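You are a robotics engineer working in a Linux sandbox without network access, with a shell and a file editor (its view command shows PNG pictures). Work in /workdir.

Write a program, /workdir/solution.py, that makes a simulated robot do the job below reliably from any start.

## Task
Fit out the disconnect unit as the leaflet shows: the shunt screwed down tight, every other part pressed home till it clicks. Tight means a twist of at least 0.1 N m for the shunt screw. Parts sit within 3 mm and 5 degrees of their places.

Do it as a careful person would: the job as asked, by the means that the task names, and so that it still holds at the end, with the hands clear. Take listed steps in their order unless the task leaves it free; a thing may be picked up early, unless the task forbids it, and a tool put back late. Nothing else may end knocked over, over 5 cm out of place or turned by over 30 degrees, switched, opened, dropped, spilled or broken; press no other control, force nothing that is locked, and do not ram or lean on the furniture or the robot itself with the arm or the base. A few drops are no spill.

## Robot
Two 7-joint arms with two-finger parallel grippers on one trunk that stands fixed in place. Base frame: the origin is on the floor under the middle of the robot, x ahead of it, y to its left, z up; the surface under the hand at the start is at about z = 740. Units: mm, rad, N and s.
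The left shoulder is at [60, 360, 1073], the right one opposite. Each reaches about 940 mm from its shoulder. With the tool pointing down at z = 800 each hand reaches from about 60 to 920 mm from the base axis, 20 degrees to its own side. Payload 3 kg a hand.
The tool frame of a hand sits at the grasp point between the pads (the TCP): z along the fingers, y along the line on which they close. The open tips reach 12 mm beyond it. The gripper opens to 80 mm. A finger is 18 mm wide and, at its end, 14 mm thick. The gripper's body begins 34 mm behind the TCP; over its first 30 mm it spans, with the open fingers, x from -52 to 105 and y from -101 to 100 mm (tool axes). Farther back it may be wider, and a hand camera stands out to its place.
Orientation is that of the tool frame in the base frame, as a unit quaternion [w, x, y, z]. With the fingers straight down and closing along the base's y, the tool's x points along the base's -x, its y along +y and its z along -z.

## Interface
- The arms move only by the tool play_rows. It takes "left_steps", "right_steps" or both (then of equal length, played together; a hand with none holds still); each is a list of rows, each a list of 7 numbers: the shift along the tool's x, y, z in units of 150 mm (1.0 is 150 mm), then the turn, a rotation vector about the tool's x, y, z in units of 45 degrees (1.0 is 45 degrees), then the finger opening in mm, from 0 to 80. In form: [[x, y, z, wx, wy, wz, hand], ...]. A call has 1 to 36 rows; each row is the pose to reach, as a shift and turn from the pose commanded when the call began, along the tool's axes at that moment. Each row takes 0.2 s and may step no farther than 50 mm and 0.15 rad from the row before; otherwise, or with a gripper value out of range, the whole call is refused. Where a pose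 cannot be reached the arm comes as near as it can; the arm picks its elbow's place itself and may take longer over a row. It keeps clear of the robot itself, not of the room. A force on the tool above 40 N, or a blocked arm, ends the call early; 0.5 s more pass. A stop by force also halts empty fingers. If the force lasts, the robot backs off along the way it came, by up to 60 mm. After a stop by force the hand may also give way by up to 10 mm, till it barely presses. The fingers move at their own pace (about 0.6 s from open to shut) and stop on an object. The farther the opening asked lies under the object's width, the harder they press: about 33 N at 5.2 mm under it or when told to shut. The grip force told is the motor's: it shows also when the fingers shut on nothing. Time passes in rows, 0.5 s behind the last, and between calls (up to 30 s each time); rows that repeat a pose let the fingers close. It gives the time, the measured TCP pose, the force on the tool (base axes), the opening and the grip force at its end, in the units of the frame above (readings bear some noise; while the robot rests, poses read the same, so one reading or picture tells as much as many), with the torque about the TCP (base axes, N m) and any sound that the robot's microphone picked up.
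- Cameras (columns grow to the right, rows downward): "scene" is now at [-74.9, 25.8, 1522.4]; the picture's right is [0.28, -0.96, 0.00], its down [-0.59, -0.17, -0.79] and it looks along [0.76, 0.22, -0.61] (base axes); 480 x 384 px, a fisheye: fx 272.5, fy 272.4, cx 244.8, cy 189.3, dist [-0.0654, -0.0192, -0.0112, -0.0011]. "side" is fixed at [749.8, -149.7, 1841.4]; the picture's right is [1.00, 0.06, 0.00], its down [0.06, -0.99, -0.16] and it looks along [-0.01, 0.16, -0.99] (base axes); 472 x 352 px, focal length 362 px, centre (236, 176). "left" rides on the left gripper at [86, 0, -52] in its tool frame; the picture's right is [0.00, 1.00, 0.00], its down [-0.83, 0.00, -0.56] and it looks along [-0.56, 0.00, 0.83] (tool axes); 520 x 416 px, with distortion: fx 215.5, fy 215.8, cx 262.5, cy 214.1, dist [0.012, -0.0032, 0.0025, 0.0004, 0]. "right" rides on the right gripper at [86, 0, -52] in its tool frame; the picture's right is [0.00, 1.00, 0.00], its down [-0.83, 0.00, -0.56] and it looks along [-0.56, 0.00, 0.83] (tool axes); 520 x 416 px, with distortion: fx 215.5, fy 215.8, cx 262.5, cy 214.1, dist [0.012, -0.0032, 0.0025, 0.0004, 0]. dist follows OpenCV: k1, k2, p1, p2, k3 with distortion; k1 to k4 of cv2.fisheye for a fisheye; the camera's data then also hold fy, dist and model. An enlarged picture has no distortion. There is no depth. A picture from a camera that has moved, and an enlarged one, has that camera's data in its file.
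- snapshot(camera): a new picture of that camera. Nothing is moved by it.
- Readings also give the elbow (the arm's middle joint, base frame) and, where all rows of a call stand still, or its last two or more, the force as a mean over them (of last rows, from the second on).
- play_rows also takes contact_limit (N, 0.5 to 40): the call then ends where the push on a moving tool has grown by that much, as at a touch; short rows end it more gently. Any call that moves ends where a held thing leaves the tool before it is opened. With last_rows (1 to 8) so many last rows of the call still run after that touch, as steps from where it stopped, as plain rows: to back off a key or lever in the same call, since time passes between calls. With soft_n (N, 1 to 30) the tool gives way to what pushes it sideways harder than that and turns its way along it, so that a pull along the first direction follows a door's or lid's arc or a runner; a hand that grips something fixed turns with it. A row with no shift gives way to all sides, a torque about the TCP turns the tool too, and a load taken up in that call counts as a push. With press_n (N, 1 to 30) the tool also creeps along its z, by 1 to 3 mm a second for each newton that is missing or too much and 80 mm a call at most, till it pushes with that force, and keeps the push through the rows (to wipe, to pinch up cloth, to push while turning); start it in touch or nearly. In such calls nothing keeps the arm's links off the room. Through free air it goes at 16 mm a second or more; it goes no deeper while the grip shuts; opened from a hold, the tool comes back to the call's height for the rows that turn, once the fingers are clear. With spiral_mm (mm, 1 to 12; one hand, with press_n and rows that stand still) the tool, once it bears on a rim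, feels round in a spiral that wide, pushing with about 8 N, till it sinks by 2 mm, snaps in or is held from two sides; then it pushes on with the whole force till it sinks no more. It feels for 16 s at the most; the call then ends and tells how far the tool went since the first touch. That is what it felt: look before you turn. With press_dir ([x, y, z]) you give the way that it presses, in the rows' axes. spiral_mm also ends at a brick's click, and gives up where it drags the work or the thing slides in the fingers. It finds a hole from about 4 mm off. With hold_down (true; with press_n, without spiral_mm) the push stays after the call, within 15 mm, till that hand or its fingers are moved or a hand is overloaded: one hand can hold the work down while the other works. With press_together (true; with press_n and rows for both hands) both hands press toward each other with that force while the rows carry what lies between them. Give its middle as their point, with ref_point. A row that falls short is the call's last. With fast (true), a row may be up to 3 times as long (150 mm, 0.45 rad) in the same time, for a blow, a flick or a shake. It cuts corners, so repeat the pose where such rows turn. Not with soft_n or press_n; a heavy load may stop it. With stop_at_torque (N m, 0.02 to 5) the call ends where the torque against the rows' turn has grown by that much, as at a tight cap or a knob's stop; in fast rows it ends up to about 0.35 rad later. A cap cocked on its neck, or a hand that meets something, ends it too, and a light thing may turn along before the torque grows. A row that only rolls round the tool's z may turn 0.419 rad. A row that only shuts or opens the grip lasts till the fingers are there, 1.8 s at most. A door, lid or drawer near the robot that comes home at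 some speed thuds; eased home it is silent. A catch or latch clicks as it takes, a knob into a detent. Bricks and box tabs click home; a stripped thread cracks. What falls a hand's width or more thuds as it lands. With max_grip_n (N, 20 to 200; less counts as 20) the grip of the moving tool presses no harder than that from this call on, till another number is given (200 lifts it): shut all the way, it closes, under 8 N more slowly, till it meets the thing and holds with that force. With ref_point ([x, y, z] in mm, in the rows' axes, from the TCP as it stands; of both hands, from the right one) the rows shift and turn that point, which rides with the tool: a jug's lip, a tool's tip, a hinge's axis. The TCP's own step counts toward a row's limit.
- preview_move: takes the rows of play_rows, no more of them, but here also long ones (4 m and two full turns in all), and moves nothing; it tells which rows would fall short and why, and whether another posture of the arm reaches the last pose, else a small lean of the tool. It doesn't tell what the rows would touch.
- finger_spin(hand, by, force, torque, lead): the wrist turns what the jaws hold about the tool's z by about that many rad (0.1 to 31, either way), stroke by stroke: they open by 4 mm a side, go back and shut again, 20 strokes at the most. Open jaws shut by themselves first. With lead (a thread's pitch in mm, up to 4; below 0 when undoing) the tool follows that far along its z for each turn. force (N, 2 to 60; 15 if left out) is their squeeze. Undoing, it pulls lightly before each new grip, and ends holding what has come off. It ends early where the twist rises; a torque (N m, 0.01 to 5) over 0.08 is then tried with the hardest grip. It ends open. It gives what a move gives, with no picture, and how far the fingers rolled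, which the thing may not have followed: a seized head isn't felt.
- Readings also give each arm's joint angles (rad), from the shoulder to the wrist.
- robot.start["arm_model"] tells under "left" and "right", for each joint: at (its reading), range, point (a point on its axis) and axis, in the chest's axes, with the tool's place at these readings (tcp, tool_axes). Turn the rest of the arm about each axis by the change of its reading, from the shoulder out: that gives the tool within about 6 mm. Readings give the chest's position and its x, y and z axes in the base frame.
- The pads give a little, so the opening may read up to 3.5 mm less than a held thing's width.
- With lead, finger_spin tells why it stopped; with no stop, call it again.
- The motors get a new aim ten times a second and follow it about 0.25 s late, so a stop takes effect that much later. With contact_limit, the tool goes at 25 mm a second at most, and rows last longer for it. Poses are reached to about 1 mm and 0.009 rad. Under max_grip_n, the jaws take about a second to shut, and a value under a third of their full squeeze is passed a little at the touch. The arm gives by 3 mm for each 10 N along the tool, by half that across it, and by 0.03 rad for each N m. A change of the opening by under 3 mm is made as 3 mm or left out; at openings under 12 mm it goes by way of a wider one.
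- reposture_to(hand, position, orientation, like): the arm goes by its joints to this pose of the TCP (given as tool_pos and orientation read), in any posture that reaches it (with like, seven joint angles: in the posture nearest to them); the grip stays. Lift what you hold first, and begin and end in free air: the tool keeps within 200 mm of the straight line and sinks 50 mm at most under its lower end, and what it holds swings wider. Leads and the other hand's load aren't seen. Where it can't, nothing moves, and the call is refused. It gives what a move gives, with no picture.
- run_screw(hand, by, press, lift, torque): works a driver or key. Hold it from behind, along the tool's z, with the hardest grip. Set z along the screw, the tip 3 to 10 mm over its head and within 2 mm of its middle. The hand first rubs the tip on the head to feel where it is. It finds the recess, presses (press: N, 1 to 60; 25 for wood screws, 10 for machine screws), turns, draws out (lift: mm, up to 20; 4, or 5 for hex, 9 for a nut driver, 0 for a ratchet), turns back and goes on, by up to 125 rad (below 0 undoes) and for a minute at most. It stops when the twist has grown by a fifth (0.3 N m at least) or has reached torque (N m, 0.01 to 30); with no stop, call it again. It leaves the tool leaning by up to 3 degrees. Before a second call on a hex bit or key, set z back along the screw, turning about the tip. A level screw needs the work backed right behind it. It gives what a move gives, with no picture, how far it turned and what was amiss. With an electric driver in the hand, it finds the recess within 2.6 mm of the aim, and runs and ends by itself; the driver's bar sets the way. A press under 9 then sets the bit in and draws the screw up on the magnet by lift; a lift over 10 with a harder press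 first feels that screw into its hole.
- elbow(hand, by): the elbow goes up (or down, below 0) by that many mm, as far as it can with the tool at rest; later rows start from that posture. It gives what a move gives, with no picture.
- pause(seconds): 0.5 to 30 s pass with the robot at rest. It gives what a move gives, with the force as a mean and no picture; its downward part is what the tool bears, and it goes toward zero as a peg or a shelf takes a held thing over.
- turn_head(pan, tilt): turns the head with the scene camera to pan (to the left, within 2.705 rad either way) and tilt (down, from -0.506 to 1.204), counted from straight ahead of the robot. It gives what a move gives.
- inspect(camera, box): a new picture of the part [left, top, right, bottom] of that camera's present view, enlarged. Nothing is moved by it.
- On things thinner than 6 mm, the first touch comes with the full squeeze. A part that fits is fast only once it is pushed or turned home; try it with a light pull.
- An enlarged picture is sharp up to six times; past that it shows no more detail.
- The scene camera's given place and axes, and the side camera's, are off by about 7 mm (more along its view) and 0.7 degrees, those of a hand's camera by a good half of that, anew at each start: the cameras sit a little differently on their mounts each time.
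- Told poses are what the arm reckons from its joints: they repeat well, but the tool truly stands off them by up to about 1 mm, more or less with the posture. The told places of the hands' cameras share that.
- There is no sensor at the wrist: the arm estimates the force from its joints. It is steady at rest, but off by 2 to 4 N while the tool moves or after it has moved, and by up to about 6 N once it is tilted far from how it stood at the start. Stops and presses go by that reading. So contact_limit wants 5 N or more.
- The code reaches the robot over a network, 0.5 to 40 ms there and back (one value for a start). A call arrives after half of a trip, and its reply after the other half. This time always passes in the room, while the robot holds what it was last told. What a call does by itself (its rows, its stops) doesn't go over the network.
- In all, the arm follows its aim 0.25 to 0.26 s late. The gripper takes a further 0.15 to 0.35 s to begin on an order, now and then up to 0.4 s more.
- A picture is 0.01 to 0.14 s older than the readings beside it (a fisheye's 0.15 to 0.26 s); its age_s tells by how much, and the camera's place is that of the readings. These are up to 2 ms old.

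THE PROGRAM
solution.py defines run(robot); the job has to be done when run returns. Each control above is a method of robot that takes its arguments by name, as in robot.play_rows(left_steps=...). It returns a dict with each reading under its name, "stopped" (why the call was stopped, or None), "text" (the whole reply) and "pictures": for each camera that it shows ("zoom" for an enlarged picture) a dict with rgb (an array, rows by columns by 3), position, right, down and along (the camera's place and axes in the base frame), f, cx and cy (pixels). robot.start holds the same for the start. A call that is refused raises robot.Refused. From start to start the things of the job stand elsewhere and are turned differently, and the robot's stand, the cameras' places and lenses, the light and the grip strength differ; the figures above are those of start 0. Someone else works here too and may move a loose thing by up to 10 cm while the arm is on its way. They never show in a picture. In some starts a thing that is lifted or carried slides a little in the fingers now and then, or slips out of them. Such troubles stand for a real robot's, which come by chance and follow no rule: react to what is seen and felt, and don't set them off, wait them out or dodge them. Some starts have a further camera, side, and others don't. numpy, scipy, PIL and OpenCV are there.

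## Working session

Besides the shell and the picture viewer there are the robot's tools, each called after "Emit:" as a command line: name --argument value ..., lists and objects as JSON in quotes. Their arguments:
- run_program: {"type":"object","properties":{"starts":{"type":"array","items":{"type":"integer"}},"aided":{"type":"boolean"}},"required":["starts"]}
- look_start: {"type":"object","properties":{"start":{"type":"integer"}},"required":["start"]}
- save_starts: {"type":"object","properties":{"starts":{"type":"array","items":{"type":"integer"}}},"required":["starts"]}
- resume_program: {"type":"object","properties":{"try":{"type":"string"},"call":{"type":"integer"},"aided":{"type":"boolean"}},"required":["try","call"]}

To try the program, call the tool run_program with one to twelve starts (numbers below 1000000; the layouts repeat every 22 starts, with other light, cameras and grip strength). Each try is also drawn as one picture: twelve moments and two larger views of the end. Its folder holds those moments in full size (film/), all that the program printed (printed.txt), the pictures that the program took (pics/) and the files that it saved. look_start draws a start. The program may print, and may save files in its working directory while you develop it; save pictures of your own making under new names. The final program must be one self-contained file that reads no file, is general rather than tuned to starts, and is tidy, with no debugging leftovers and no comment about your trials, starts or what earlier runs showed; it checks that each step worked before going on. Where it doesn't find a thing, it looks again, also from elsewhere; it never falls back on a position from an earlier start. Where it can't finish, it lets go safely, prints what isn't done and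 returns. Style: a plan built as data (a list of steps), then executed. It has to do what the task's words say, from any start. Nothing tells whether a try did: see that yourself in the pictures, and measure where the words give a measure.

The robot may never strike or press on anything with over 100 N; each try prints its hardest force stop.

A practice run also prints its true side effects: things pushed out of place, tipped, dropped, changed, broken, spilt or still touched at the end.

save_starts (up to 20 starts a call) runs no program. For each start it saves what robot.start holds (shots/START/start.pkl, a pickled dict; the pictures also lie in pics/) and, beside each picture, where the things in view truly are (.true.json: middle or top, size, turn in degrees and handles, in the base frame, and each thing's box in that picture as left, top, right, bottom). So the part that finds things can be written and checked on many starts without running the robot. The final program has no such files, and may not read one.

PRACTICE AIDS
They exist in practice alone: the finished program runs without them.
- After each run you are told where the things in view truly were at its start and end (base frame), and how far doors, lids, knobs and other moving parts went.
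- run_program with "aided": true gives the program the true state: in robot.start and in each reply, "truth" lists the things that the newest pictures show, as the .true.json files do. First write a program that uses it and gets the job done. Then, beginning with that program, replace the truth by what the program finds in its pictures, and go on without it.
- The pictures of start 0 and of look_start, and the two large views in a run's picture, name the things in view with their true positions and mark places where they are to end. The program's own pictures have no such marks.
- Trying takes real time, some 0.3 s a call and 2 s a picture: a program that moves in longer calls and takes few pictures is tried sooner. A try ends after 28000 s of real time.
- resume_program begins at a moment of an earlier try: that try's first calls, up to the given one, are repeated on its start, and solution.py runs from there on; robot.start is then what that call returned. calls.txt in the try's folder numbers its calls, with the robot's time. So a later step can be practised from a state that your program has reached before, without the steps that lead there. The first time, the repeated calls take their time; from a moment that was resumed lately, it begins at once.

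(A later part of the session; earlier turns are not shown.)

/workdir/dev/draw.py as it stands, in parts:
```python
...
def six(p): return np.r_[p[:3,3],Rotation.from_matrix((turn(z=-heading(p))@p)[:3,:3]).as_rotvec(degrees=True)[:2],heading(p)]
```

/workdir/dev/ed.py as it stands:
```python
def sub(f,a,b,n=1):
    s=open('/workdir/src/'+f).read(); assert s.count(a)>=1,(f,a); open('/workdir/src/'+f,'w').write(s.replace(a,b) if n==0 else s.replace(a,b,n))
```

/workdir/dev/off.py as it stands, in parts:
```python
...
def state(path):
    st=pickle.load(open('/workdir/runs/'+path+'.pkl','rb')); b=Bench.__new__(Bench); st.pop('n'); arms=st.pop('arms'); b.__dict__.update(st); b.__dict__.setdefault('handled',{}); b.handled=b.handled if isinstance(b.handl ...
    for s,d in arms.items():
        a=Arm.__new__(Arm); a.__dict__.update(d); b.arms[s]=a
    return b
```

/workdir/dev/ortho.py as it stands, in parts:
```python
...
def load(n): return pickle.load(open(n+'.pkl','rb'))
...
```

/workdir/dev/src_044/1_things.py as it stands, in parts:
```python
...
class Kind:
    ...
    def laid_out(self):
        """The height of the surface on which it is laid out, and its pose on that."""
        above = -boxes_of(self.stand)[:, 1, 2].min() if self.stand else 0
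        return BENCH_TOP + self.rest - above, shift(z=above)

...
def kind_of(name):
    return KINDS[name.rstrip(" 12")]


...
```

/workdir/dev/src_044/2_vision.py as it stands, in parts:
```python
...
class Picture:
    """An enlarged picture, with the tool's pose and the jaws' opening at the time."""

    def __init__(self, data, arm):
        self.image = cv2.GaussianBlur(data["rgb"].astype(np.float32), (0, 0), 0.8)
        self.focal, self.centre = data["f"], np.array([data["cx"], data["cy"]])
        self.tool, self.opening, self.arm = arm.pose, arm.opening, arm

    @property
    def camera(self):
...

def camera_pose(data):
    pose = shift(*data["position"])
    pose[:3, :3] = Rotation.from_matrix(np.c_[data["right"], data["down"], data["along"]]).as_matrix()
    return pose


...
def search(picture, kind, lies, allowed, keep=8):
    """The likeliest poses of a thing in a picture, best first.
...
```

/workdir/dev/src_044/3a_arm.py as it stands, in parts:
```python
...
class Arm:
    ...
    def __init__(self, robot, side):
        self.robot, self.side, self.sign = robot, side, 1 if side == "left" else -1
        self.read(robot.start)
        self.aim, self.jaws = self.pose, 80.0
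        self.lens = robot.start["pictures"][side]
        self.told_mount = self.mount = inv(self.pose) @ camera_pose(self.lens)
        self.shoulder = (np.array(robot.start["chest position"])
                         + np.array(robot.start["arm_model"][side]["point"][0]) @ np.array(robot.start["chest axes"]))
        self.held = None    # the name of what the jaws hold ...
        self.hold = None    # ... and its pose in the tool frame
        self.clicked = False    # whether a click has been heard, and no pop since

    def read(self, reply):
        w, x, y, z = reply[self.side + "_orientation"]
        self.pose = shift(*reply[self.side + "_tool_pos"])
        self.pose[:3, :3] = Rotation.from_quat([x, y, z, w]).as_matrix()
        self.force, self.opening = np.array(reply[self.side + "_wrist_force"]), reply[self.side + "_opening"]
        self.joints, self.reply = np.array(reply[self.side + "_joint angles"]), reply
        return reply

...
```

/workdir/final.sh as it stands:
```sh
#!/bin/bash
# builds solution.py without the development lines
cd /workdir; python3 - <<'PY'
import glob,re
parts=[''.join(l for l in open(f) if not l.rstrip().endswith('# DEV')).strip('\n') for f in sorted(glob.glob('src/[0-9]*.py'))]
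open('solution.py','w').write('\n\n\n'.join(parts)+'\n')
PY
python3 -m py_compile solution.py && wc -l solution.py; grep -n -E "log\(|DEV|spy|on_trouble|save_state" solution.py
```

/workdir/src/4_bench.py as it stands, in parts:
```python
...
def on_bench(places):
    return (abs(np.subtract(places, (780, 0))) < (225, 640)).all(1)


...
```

View /tmp/m.png

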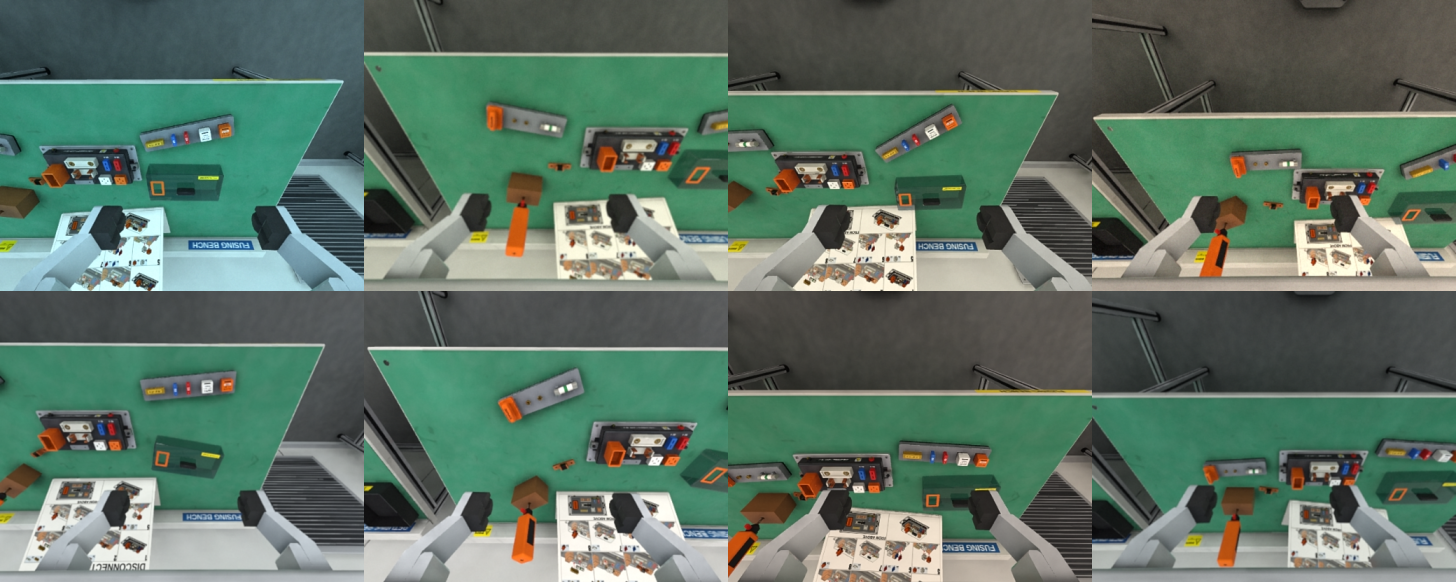

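```bash
cd /workdir && cat > dev/o60.py <<'E'
import cv2,numpy as np,glob,json,os
from PIL import Image
np.set_printoptions(linewidth=200,precision=2,suppress=True)
def balance(rgb):
    px=rgb.reshape(-1,3).astype(float); top=px.max(1)
    grey=px[(px.min(1)>0.62*top)&(top>100)&(top<245)]
    c=np.median(grey/grey.mean(1,keepdims=True),axis=0)
    return c
seen={}
for d in sorted(glob.glob('runs/*_start*'))+sorted(glob.glob('shots/*')):
    s=d.split('_start')[-1].split('/')[-1]
    if os.path.exists(d+'/pics/000_left.png') and s not in seen:
        seen[s]=d
rows=[]
for s,d in seen.items():
    for side in ('left','right'):
        im=np.array(Image.open(f'{d}/pics/000_{side}.png').convert('RGB'))
        c=balance(im)
        out=[]
        for g in (np.ones(3),c):
            f=cv2.GaussianBlur(im.astype(np.float32),(0,0),0.8)/g.astype(np.float32)/255
            h,sa,v=cv2.split(cv2.cvtColor(f,cv2.COLOR_RGB2HSV))
            gm=(h>120)&(h<185)&(sa>0.35)
            ym=(h>45)&(h<95)&(sa>0.62)&(v>0.55)
            om=(h>5)&(h<42)&(sa>0.7)&(v>0.5)
            out+= [np.median(h[gm]), np.median(h[ym]) if ym.sum()>8 else np.nan, np.median(h[om]) if om.sum()>8 else np.nan]
        rows.append((s,side,*c,*out))
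A=np.array([r[2:] for r in rows])
print(len(A)); 
for q in (0,2,10,50,90,98,100): print(q,np.nanpercentile(A,q,axis=0))
for r in sorted(rows,key=lambda r:r[2])[:5]+sorted(rows,key=lambda r:r[2])[-5:]: print(r[0],r[1],np.array(r[2:]))
E
python3 dev/o60.py
```

```text
198
0 [  0.82   0.98   0.86 132.33  45.12  18.51 150.32  51.91  19.03]
2 [  0.94   1.     0.9  136.75  46.05  19.13 151.81  53.61  19.52]
10 [  0.97   1.     0.92 143.28  52.07  20.02 152.9   55.04  19.85]
50 [  1.01   1.02   0.97 150.2   55.96  21.07 154.52  56.08  20.7 ]
90 [  1.06   1.03   1.02 156.63  58.6   22.71 156.05  56.54  21.89]
98 [  1.09   1.04   1.05 159.93  61.06  23.21 156.58  57.59  22.24]
100 [  1.14   1.06   1.11 163.43  71.48  26.73 156.99  59.19  22.4 ]
231 left [  0.82   1.06   1.11 163.43  71.48  26.73 154.95  55.43  19.81]
3 left [  0.91   1.04   1.05 159.88  64.66  23.7  156.4   56.25  20.2 ]
111 right [  0.92   1.02   1.05 161.54  63.2   24.19 156.99  55.72  21.41]
112 left [  0.92   1.02   1.05 160.21  50.06  21.48 156.13  53.22  19.03]
38 left [  0.94   1.01   1.06 160.84  60.89  20.98 154.98  56.3   19.56]
125 left [  1.09   1.     0.9  139.64  52.9   18.63 153.68  58.25  19.52]
223 left [  1.1    1.01   0.89 135.13  50.43  19.21 150.32  56.01  20.15]
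216 right [  1.11   1.01   0.88 136.6   50.63  20.02 152.93  56.54  21.71]
20 right [  1.11   1.01   0.88 136.15  50.13  20.19 152.72  56.37  22.11]
20 left [  1.14   1.     0.86 132.33  48.55  18.51 152.33  56.36  20.24]
```

```bash
cd /workdir && sed -n 175,240p src/3a_arm.py; cat dev/t9.py; cat build.sh; cat dev/off.py | head -50
```

```text
        The arm spreads under the load, so the press leans toward the shoulder to come out straight.
        """
        inward = (self.shoulder - self.aim[:3, 3])[:2]
        down = np.r_[SPREAD * inward / norm(inward), -1] @ self.aim[:3, :3]
        poses = [self.aim] * int(5 * seconds) + self.between(self.aim, shift(*way) @ self.aim, 5)
        self.play(poses, press_n=force, press_dir=(down / norm(down)).tolist(), **options)
        self.aim = self.pose

    def look(self, points=None, margin=8.0):
        """A picture enlarged on these points of the base frame, or the whole view."""
        size = np.array(self.lens["rgb"].shape[1::-1], float)
        low, high = np.zeros(2), size
        if points is not None:
            ahead = carry(inv(self.pose @ self.mount), np.reshape(points, (-1, 3)))
            depth = np.maximum(ahead[:, 2:], 20)
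            pixels = self.lens["f"] * ahead[:, :2] / depth + (self.lens["cx"], self.lens["cy"])
            pad = self.lens["f"] * margin / depth + 3
            low, high = np.clip((pixels - pad).min(0), 0, size), np.clip((pixels + pad).max(0), 0, size)
            half = size * np.clip(((high - low) / size).max(), 1 / 6, 1) / 2
            middle = np.clip((low + high) / 2, half, size - half)
            low, high = middle - half, middle + half
        reply = self.robot.inspect(camera=self.side, box=[int(round(edge)) for edge in (*low, *high)])
        return Picture(reply["pictures"]["zoom"], self)

    def faces(self, point):
        """Whether a point of the base frame lies within the camera's view."""
        ahead = carry(inv(self.pose @ self.mount), point)
        return (self.lens["f"] * abs(ahead[:2]) < ahead[2] * np.array([self.lens["cx"], self.lens["cy"]])).all()

    def facing(self, point, away, yaw, tilt):
        """The tool's pose at which its camera looks at the point from so far away."""
        attitude = pointing(yaw, tilt)
        return shift(*(np.array(point) - carry(attitude @ self.mount, [0, 0, away]))) @ attitude


def run(robot):
    robot=spy(robot,False); bench=Bench(robot)
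    for side,names in (PLAN[0].arguments,PLAN[1].arguments):
        arm=bench.use(side); arm.jaws=80.0
        for i,((x,y),away,yaw,tilt) in enumerate(LOOKOUTS):
            bench.travel(arm,arm.facing((x,y*arm.sign,BENCH_TOP),away,-yaw*arm.sign,tilt)); found=[]
            if i<2:
                pic=arm.look(); keep=dict(bench.poses)
                for n in names:
                    bench.poses={k:v for k,v in keep.items() if k not in names}
                    bench.spot(arm,pic,n)
                    if n in bench.poses: found.append(n[:5]); keep[n]=bench.poses[n]
                bench.poses=keep
                if 'block' in keep: bench.locate('driver')
            print(side[0],i,np.round(arm.joints[:3],1),*found)
    bench.park(arm)
#!/bin/bash
cd /workdir; cat src/[0-9]*.py > solution.py
for f in "$@"; do cat dev/$f.py >> solution.py; done
python3 -m py_compile solution.py && wc -l solution.py
# offline helpers: loads the built source, fake arms, drawing
import sys,glob,pickle,time,json
sys.path.insert(0,'/workdir/dev')
from mont import mont
src=''.join(open(f).read() for f in sorted(glob.glob('/workdir/src/[0-9]*.py')))
exec(compile(src,'solution','exec'),globals())
exec(open('/workdir/dev/draw.py').read(),globals())
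class FakeArm: pass
def oldpic(name,arm):
    p=pickle.load(open('/workdir/runs/006_start1/'+name+'.pkl','rb')); arm.opening=p['open']; arm.pose=shift(*p['tp']); arm.pose[:3,:3]=p['tR']
    return Picture(p,arm)
def startarm(s,side):
    class R: pass
    r=R(); r.start=pickle.load(open(f'/workdir/shots/{s}/start.pkl','rb')); return Arm(r,side)
def gathered(s):
    d=pickle.load(open(glob.glob(f'/workdir/runs/0[01][09]_start{s}/data.pkl')[0],'rb'))
    class R: pass
    r=R(); r.start=d['start']; arms={x:Arm(r,x) for x in ('right','left')}; pics={}
    for a in arms.values(): a.told_mount[:3,3]=86,0,-52
    for n,p in d.items():
        if n!='start':
            a=arms['right' if n.startswith('right') else 'left']; a.opening=p['open']; a.pose=camera_pose(p)@inv(a.told_mount); pics[n]=Picture(p,a); pics[n].raw=p['rgb'][:,:,::-1]
    return arms,pics,d['start']
def kept(path):
    d=pickle.load(open('/workdir/runs/'+path+'.pkl','rb')); p=Picture.__new__(Picture); a=FakeArm(); a.mount=d['mount']
    p.image=d['image'].astype(np.float32); p.focal=d['focal']; p.centre=d['centre']; p.tool=d['tool']; p.opening=d['opening']; p.arm=a
    return p,d
def log(*a,**k): pass
class Refused(Exception): pass
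def state(path):
    st=pickle.load(open('/workdir/runs/'+path+'.pkl','rb')); b=Bench.__new__(Bench); st.pop('n'); arms=st.pop('arms'); b.__dict__.update(st); b.__dict__.setdefault('handled',{}); b.handled=b.handled if isinstance(b.handled,dict) else {n:b.poses.get(n,np.eye(4)) for n in b.handled}; b.__dict__.setdefault('fallen',set()); b.__dict__.setdefault('balked',[]); b.__dict__.setdefault('missed',Counter()); b.arms={}
    for s,d in arms.items():
        a=Arm.__new__(Arm); a.__dict__.update(d); b.arms[s]=a
    return b
```

```bash
cd /workdir && python3 - <<'E'
import sys; sys.path.insert(0,'dev')
from ed import sub
sub('2_vision.py','''        self.image = cv2.GaussianBlur(data["rgb"].astype(np.float32), (0, 0), 0.8)
''','''        self.image = cv2.GaussianBlur(np.minimum(data["rgb"] / arm.cast, 255).astype(np.float32), (0, 0), 0.8)
''')
sub('2_vision.py','''    """An enlarged picture, with the tool's pose and the jaws' opening at the time."""''','''    """An enlarged picture, freed of its colour cast, with the tool's pose and the jaws' opening at the time."""''')
sub('2_vision.py','''def camera_pose(data):''','''def colour_cast(rgb):
    """A camera's gains in red, green and blue, judged by the light grey things in its picture, such as the fingers."""
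    pixels = rgb.reshape(-1, 3).astype(float)
    level = pixels.max(1)
    greys = pixels[(pixels.min(1) > 0.62 * level) & (level > 100) & (level < 245)]
    return np.median(greys / greys.mean(1, keepdims=True), axis=0) if len(greys) else np.ones(3)


def camera_pose(data):''')
sub('3a_arm.py','''        self.told_mount = self.mount =''','''        self.cast = colour_cast(self.lens["rgb"])
        self.told_mount = self.mount =''')
E
sed -i "s/a.__dict__.update(d); b.arms\[s\]=a/a.__dict__.update(d); a.__dict__.setdefault('cast',np.ones(3)); b.arms[s]=a/" dev/off.py
grep -n "mask(" src/*.py | cut -c1-150; grep -n "__dict__\|vars(" dev/h.py dev/snap.py | cut -c1-200
cat > dev/o61.py <<'E'
exec(open('/workdir/dev/off.py').read())
from PIL import Image
import os
# hue/saturation of each thing's colour in the survey close-ups, before and after balancing
for run in ('044_start231',):
    b=state(run+'/state_0'); arm=b.arms['left']
    im=np.array(Image.open(f'/workdir/runs/{run}/pics/000_left.png').convert('RGB'))
    for cast in (np.ones(3),colour_cast(im)):
        arm.cast=cast
        for n in ('034','051','062','073'):
            d=json.load(open(f'/workdir/runs/{run}/pics/{n}_zoom.json')); d['rgb']=np.array(Image.open(f'/workdir/runs/{run}/pics/{n}_zoom.png').convert('RGB'))
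            arm.pose=camera_pose(d)@inv(arm.told_mount); arm.opening=80
            p=Picture(d,arm); k=kind_of('cover')
            g=search(p,k,[k.laid_out()],lambda pl,_: on_bench(pl))
            print(cast.round(2),n,six(g[0]).round(0) if g else None)
E
python3 dev/o61.py
```

```text
src/2_vision.py:40:    def mask(self, colour):
src/2_vision.py:195:    stained = np.sum(~sight.picture.mask("steel")[rows, columns]) if len(rows) else 0
src/2_vision.py:254:    rows, columns = np.nonzero(picture.mask(kind.colour))
dev/h.py:31:    st={k:v for k,v in bench.__dict__.items() if k not in('robot','arms')}
dev/h.py:32:    st['arms']={s:{k:v for k,v in a.__dict__.items() if k not in('robot',)} for s,a in bench.arms.items()}
dev/h.py:36:    st=pickle.load(open(path,'rb')); b=Bench.__new__(Bench); SPY.n=st.pop('n'); arms=st.pop('arms'); b.__dict__.update(st); b.handled=b.handled if isinstance(b.handled,dict) else {n:b.pose
dev/h.py:38:        a=Arm.__new__(Arm); a.__dict__.update(d); a.robot=robot; b.arms[s]=a
[1. 1. 1.] 034 [761.  81. 740.   0.   0. 179.]
[1. 1. 1.] 051 [896. 176. 740.   0.   0.   2.]
[1. 1. 1.] 062 [631. 220. 740.   0.   0.  92.]
[1. 1. 1.] 073 [ 761.   97.  740.    0.    0. -172.]
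[0.82 1.06 1.11] 034 [833. 229. 740.   0.   0. -91.]
[0.82 1.06 1.11] 051 [829. 225. 740.   0.   0. -91.]
[0.82 1.06 1.11] 062 [831. 233. 740.   0.   0. -91.]
[0.82 1.06 1.11] 073 [835. 223. 740.   0.   0. -91.]
```

```bash
cd /workdir && sed -i "s/a.__dict__.update(d); a.robot=robot/a.__dict__.update(d); a.__dict__.setdefault('cast',np.ones(3)); a.robot=robot/" dev/h.py && ./build.sh draw h snap t9
```

```text
1955 solution.py
```

Emit:
run_program --starts '[231,20,216,111]'

```text
start 231: the program ran to its end; ended at 99 s after 89 calls; force stops 0; side effects: none; picture: runs/045_start231/film.png
truly, at the start (base frame, mm): copper shunt middle [838.0, -255.0, 750.0], turned -93.0 degrees; shunt screw middle [677.0, -348.0, 762.0], turned -101.0 degrees; shunt screw middle [671.0, -377.0, 762.0], turned -101.0 degrees; cartridge fuse middle [690.0, -287.0, 771.0], turned -101.0 degrees; precharge resistor middle [680.0, 151.0, 761.0], turned -77.0 degrees; precharge relay middle [640.0, 333.0, 765.0], turned -77.0 degrees; heater relay middle [651.0, 284.0, 765.0], turned -77.0 degrees; large blade fuse middle [661.0, 237.0, 763.0], turned -77.0 degrees; large blade fuse middle [669.0, 204.0, 763.0], turned -77.0 degrees; clear cover middle [833.0, 232.0, 776.0], turned -91.0 degrees; service plug middle [662.0, -422.0, 771.0], turned -101.0 degrees; fuse holder middle [677.0, -348.0, 755.0], turned -101.0 degrees; relay holder middle [661.0, 237.0, 749.0], turned -77.0 degrees; electric cross screwdriver middle [911.0, -369.0, 899.0], turned -102.0 degrees; way bar (green end pushed in: it drives in; red: o middle [907.0, -368.0, 848.0], slid to 5.0 (shut -5.0, open 5.0); electric cross screwdriver shaft middle [912.0, -369.0, 795.0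], turned to -0.0 degrees (shut 0.0, open 360.0)
truly, at the end (base frame, mm): copper shunt middle [838.0, -255.0, 750.0], turned -93.0 degrees; shunt screw middle [677.0, -348.0, 762.0], turned -101.0 degrees; shunt screw middle [671.0, -377.0, 762.0], turned -101.0 degrees; cartridge fuse middle [690.0, -287.0, 771.0], turned -101.0 degrees; precharge resistor middle [680.0, 151.0, 761.0], turned -77.0 degrees; precharge relay middle [640.0, 333.0, 765.0], turned -77.0 degrees; heater relay middle [651.0, 284.0, 765.0], turned -77.0 degrees; large blade fuse middle [661.0, 237.0, 763.0], turned -77.0 degrees; large blade fuse middle [669.0, 204.0, 763.0], turned -77.0 degrees; clear cover middle [833.0, 232.0, 776.0], turned -91.0 degrees; service plug middle [662.0, -422.0, 771.0], turned -101.0 degrees; electric cross screwdriver middle [911.0, -369.0, 899.0], turned -102.0 degrees; way bar (green end pushed in: it drives in; red: o middle [907.0, -368.0, 848.0], slid to 5.0 (shut -5.0, open 5.0); fuse holder middle [677.0, -348.0, 755.0], turned -101.0 degrees; electric cross screwdriver shaft middle [912.0, -369.0, 795.0], turned to -0.0 degrees (shut 0.0, open 360.0); tool block middle [912.0, -369.0, 775.0], turned -102.0 degrees
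truly, parts that move: way bar (green end pushed in: it drives in; red: o slides from -5 (shut) to 5 (open) mm: 5 at the start, 5 to 5 on the way, 5 at the end; electric cross screwdriver shaft turns from 0 (shut) to 360 (open) degrees: -0 at the start, -0 to -0 on the way, -0 at the end
r 0 [0.  0.1 0.1] unit block shunt cartr servi screw screw
r 1 [-0.7  0.3  0.7] unit shunt cartr servi screw screw
r 2 [0.  0.6 0.5]
r 3 [-0.3  0.3  0.3]
r 4 [-0.   0.1  0.3]
r 5 [0.1 0.3 0.5]
r 6 [-0.3  0.1  0.2]
l 0 [0.  0.1 0.1] cover resis white orang blue  red f
l 1 [-0.7  0.3  0.7] cover white orang red f
l 2 [0.  0.6 0.5]
l 3 [-0.3  0.3  0.3]
l 4 [0.  0.1 0.3]
l 5 [0.1 0.3 0.5]
l 6 [-0.3  0.1  0.2]

start 20: the program ran to its end; ended at 107 s after 102 calls; force stops 0; side effects: none; picture: runs/045_start20/film.png
truly, at the start (base frame, mm): copper shunt middle [853.0, -299.0, 750.0], turned -94.0 degrees; shunt screw middle [715.0, -322.0, 762.0], turned -103.0 degrees; shunt screw middle [709.0, -352.0, 762.0], turned -103.0 degrees; cartridge fuse middle [730.0, -262.0, 771.0], turned -103.0 degrees; precharge resistor middle [645.0, 142.0, 761.0], turned -125.0 degrees; precharge relay middle [752.0, 295.0, 765.0], turned -125.0 degrees; heater relay middle [723.0, 254.0, 765.0], turned -125.0 degrees; large blade fuse middle [695.0, 214.0, 763.0], turned -125.0 degrees; large blade fuse middle [676.0, 187.0, 763.0], turned -125.0 degrees; clear cover middle [898.0, 288.0, 776.0], turned -81.0 degrees; service plug middle [698.0, -396.0, 771.0], turned -103.0 degrees; electric cross screwdriver middle [865.0, -426.0, 899.0], turned -89.0 degrees; fuse holder middle [715.0, -322.0, 755.0], turned -103.0 degrees; way bar (green end pushed in: it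 drives in; red: o middle [860.0, -427.0, 848.0], slid to 5.0 (shut -5.0, open 5.0); relay holder middle [695.0, 214.0, 749.0], turned -125.0 degrees; electric cross screwdriver shaft middle [865.0, -426.0, 795.0], turned to -0.0 degrees (shut 0.0, open 360.0)
truly, at the end (base frame, mm): copper shunt middle [853.0, -299.0, 750.0], turned -94.0 degrees; shunt screw middle [715.0, -322.0, 762.0], turned -103.0 degrees; shunt screw middle [709.0, -352.0, 762.0], turned -103.0 degrees; cartridge fuse middle [730.0, -262.0, 771.0], turned -103.0 degrees; precharge resistor middle [645.0, 142.0, 761.0], turned -125.0 degrees; precharge relay middle [752.0, 295.0, 765.0], turned -125.0 degrees; heater relay middle [723.0, 254.0, 765.0], turned -125.0 degrees; large blade fuse middle [695.0, 214.0, 763.0], turned -125.0 degrees; large blade fuse middle [676.0, 187.0, 763.0], turned -125.0 degrees; clear cover middle [898.0, 288.0, 776.0], turned -81.0 degrees; service plug middle [698.0, -396.0, 771.0], turned -103.0 degrees; electric cross screwdriver middle [865.0, -426.0, 899.0], turned -89.0 degrees; way bar (green end pushed in: it drives in; red: o middle [860.0, -427.0, 848.0], slid to 5.0 (shut -5.0, open 5.0); electric cross screwdriver shaft middle [865.0, -426.0, 795.0], turned to -0.0 degrees (shut 0.0, open 360.0); tool block middle [866.0, -426.0, 775.0], turned -89.0 degrees; fuse holder middle [715.0, -322.0, 755.0], turned -103.0 degrees
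truly, parts that move: way bar (green end pushed in: it drives in; red: o slides from -5 (shut) to 5 (open) mm: 5 at the start, 5 to 5 on the way, 5 at the end; electric cross screwdriver shaft turns from 0 (shut) to 360 (open) degrees: -0 at the start, -0 to -0 on the way, -0 at the end
r 0 [0.1 0.1 0.1] unit block shunt cartr servi screw screw
r 1 [-0.7  0.3  0.6] unit shunt cartr servi screw screw
r 2 [0.  0.6 0.5]
r 3 [-0.3  0.3  0.3]
r 4 [0.  0.1 0.3]
r 5 [0.1 0.3 0.5]
r 6 [-0.3  0.1  0.2]
l 0 [0.1 0.1 0.1] cover resis white orang blue  red f
l 1 [-0.7  0.3  0.6] cover white orang
l 2 [0.  0.6 0.5]
l 3 [-0.3  0.3  0.3]
l 4 [0.  0.1 0.3]
l 5 [0.1 0.3 0.4]
l 6 [-0.2  0.1  0.2]

start 216: the program ran to its end; ended at 99 s after 83 calls; force stops 0; side effects: none; picture: runs/045_start216/film.png
truly, at the start (base frame, mm): copper shunt middle [886.0, -199.0, 750.0], turned -106.0 degrees; shunt screw middle [645.0, -311.0, 762.0], turned -94.0 degrees; shunt screw middle [642.0, -341.0, 762.0], turned -94.0 degrees; cartridge fuse middle [650.0, -250.0, 771.0], turned -94.0 degrees; precharge resistor middle [652.0, 80.0, 761.0], turned -107.0 degrees; precharge relay middle [707.0, 257.0, 765.0], turned -107.0 degrees; heater relay middle [692.0, 210.0, 765.0], turned -107.0 degrees; large blade fuse middle [678.0, 164.0, 763.0], turned -107.0 degrees; large blade fuse middle [668.0, 131.0, 763.0], turned -107.0 degrees; clear cover middle [853.0, 294.0, 776.0], turned -87.0 degrees; service plug middle [639.0, -387.0, 771.0], turned -94.0 degrees; relay holder middle [678.0, 164.0, 749.0], turned -107.0 degrees; fuse holder middle [645.0, -311.0, 755.0], turned -94.0 degrees; electric cross screwdriver middle [963.0, -377.0, 899.0], turned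 -73.0 degrees
truly, at the end (base frame, mm): copper shunt middle [886.0, -199.0, 750.0], turned -106.0 degrees; shunt screw middle [645.0, -311.0, 762.0], turned -94.0 degrees; shunt screw middle [642.0, -341.0, 762.0], turned -94.0 degrees; cartridge fuse middle [650.0, -250.0, 771.0], turned -94.0 degrees; precharge resistor middle [652.0, 80.0, 761.0], turned -107.0 degrees; precharge relay middle [707.0, 257.0, 765.0], turned -107.0 degrees; heater relay middle [692.0, 210.0, 765.0], turned -107.0 degrees; large blade fuse middle [678.0, 164.0, 763.0], turned -107.0 degrees; large blade fuse middle [668.0, 131.0, 763.0], turned -107.0 degrees; clear cover middle [853.0, 294.0, 776.0], turned -87.0 degrees; service plug middle [639.0, -387.0, 771.0], turned -94.0 degrees; electric cross screwdriver middle [963.0, -377.0, 899.0], turned -73.0 degrees; way bar (green end pushed in: it drives in; red: o middle [959.0, -378.0, 848.0], slid to 5.0 (shut -5.0, open 5.0); fuse holder middle [645.0, -311.0, 755.0], turned -94.0 degrees; electric cross screwdriver shaft middle [964.0, -377.0, 795.0], turned to -0.0 degrees (shut 0.0, open 360.0); tool block middle [964.0, -377.0, 775.0], turned -73.0 degrees
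truly, parts that move: way bar (green end pushed in: it drives in; red: o slides from -5 (shut) to 5 (open) mm: 5 at the start, 5 to 5 on the way, 5 at the end; electric cross screwdriver shaft turns from 0 (shut) to 360 (open) degrees: -0 at the start, -0 to -0 on the way, -0 at the end
r 0 [0.1 0.1 0.1] unit block shunt cartr servi screw screw
r 1 [-0.7  0.3  0.6] unit shunt cartr servi screw screw
r 2 [0.  0.6 0.5]
r 3 [-0.3  0.3  0.3]
r 4 [0.  0.1 0.3]
r 5 [0.1 0.3 0.4]
r 6 [-0.2  0.1  0.2]
l 0 [0.  0.1 0.1] cover resis white orang blue  red f
l 1 [-0.7  0.3  0.7] cover orang
l 2 [-0.   0.6  0.5]
l 3 [-0.3  0.3  0.3]
l 4 [-0.   0.1  0.3]
l 5 [0.  0.3 0.5]
l 6 [-0.3  0.1  0.3]

start 111: the program ran to its end; ended at 101 s after 77 calls; force stops 0; side effects: none; picture: runs/045_start111/film.png
truly, at the start (base frame, mm): copper shunt middle [848.0, -210.0, 750.0], turned -114.0 degrees; shunt screw middle [673.0, -240.0, 762.0], turned -70.0 degrees; shunt screw middle [683.0, -268.0, 762.0], turned -70.0 degrees; cartridge fuse middle [653.0, -181.0, 771.0], turned -70.0 degrees; precharge resistor middle [655.0, 104.0, 761.0], turned -90.0 degrees; precharge relay middle [654.0, 290.0, 765.0], turned -90.0 degrees; heater relay middle [655.0, 240.0, 765.0], turned -90.0 degrees; large blade fuse middle [655.0, 192.0, 763.0], turned -90.0 degrees; large blade fuse middle [655.0, 158.0, 763.0], turned -90.0 degrees; clear cover middle [858.0, 217.0, 776.0], turned -93.0 degrees; service plug middle [699.0, -311.0, 771.0], turned -70.0 degrees; relay holder middle [655.0, 192.0, 749.0], turned -90.0 degrees; fuse holder middle [673.0, -240.0, 755.0], turned -70.0 degrees
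truly, at the end (base frame, mm): copper shunt middle [848.0, -210.0, 750.0], turned -114.0 degrees; shunt screw middle [673.0, -240.0, 762.0], turned -70.0 degrees; shunt screw middle [683.0, -268.0, 762.0], turned -70.0 degrees; cartridge fuse middle [653.0, -181.0, 771.0], turned -70.0 degrees; precharge resistor middle [655.0, 104.0, 761.0], turned -90.0 degrees; precharge relay middle [654.0, 290.0, 765.0], turned -90.0 degrees; heater relay middle [655.0, 240.0, 765.0], turned -90.0 degrees; large blade fuse middle [655.0, 192.0, 763.0], turned -90.0 degrees; large blade fuse middle [655.0, 158.0, 763.0], turned -90.0 degrees; clear cover middle [858.0, 217.0, 776.0], turned -93.0 degrees; service plug middle [699.0, -311.0, 771.0], turned -70.0 degrees; electric cross screwdriver middle [943.0, -366.0, 899.0], turned -54.0 degrees; way bar (green end pushed in: it drives in; red: o middle [939.0, -369.0, 848.0], slid to 5.0 (shut -5.0, open 5.0); electric cross screwdriver shaft middle [944.0, -366.0, 795.0], turned to -0.0 degrees (shut 0.0, open 360.0); tool block middle [944.0, -365.0, 775.0], turned -54.0 degrees; fuse holder middle [673.0, -240.0, 755.0], turned -70.0 degrees
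truly, parts that move: way bar (green end pushed in: it drives in; red: o slides from -5 (shut) to 5 (open) mm: 5 at the start, 5 to 5 on the way, 5 at the end; electric cross screwdriver shaft turns from 0 (shut) to 360 (open) degrees: -0 at the start, -0 to -0 on the way, -0 at the end
r 0 [0.1 0.1 0. ] unit block shunt cartr servi screw screw
r 1 [-0.7  0.3  0.6] unit shunt servi screw screw
r 2 [0.  0.6 0.4]
r 3 [-0.3  0.3  0.2]
r 4 [0.  0.1 0.3]
r 5 [0.1 0.3 0.4]
r 6 [-0.2  0.1  0.2]
l 0 [-0.   0.1  0.1] cover resis white orang blue  red f
l 1 [-0.7  0.3  0.7] cover white orang red f
l 2 [-0.   0.6  0.5]
l 3 [-0.3  0.3  0.3]
l 4 [-0.   0.1  0.3]
l 5 [0.1 0.3 0.5]
l 6 [-0.3  0.1  0.3]
```

```bash
cd /workdir && rm -rf dev/src_045 && cp -r src dev/src_045 && ./final.sh; awk 'length>130' solution.py | wc -l; awk 'length>140' solution.py | wc -l; grep -n "log(\|DEV\|open(\|spy\|pickle" solution.py | head; head -30 solution.py; md5sum solution.py
```

```text
1850 solution.py
10
0
"""Fits out the disconnect unit as its leaflet shows.

Things are found by fitting their outlines to the hand cameras' pictures. The job is the list PLAN at the end.
Units: mm, degrees, N. A pose is a 4 x 4 matrix.
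"""
import contextlib
import copy
import functools
import itertools
import re
from collections import Counter, namedtuple
from dataclasses import dataclass

import cv2
import numpy as np
from numpy.linalg import inv, norm
from scipy.optimize import least_squares
from scipy.spatial import ConvexHull
from scipy.spatial.transform import Rotation


class Trouble(Exception):
    """A step cannot be finished."""


# ---------------------------------------------------------------- poses

def shift(x=0.0, y=0.0, z=0.0):
    pose = np.eye(4)
    pose[:3, 3] = x, y, z
cb83b897c6fa8ac39aa79679270d394e  solution.py
```

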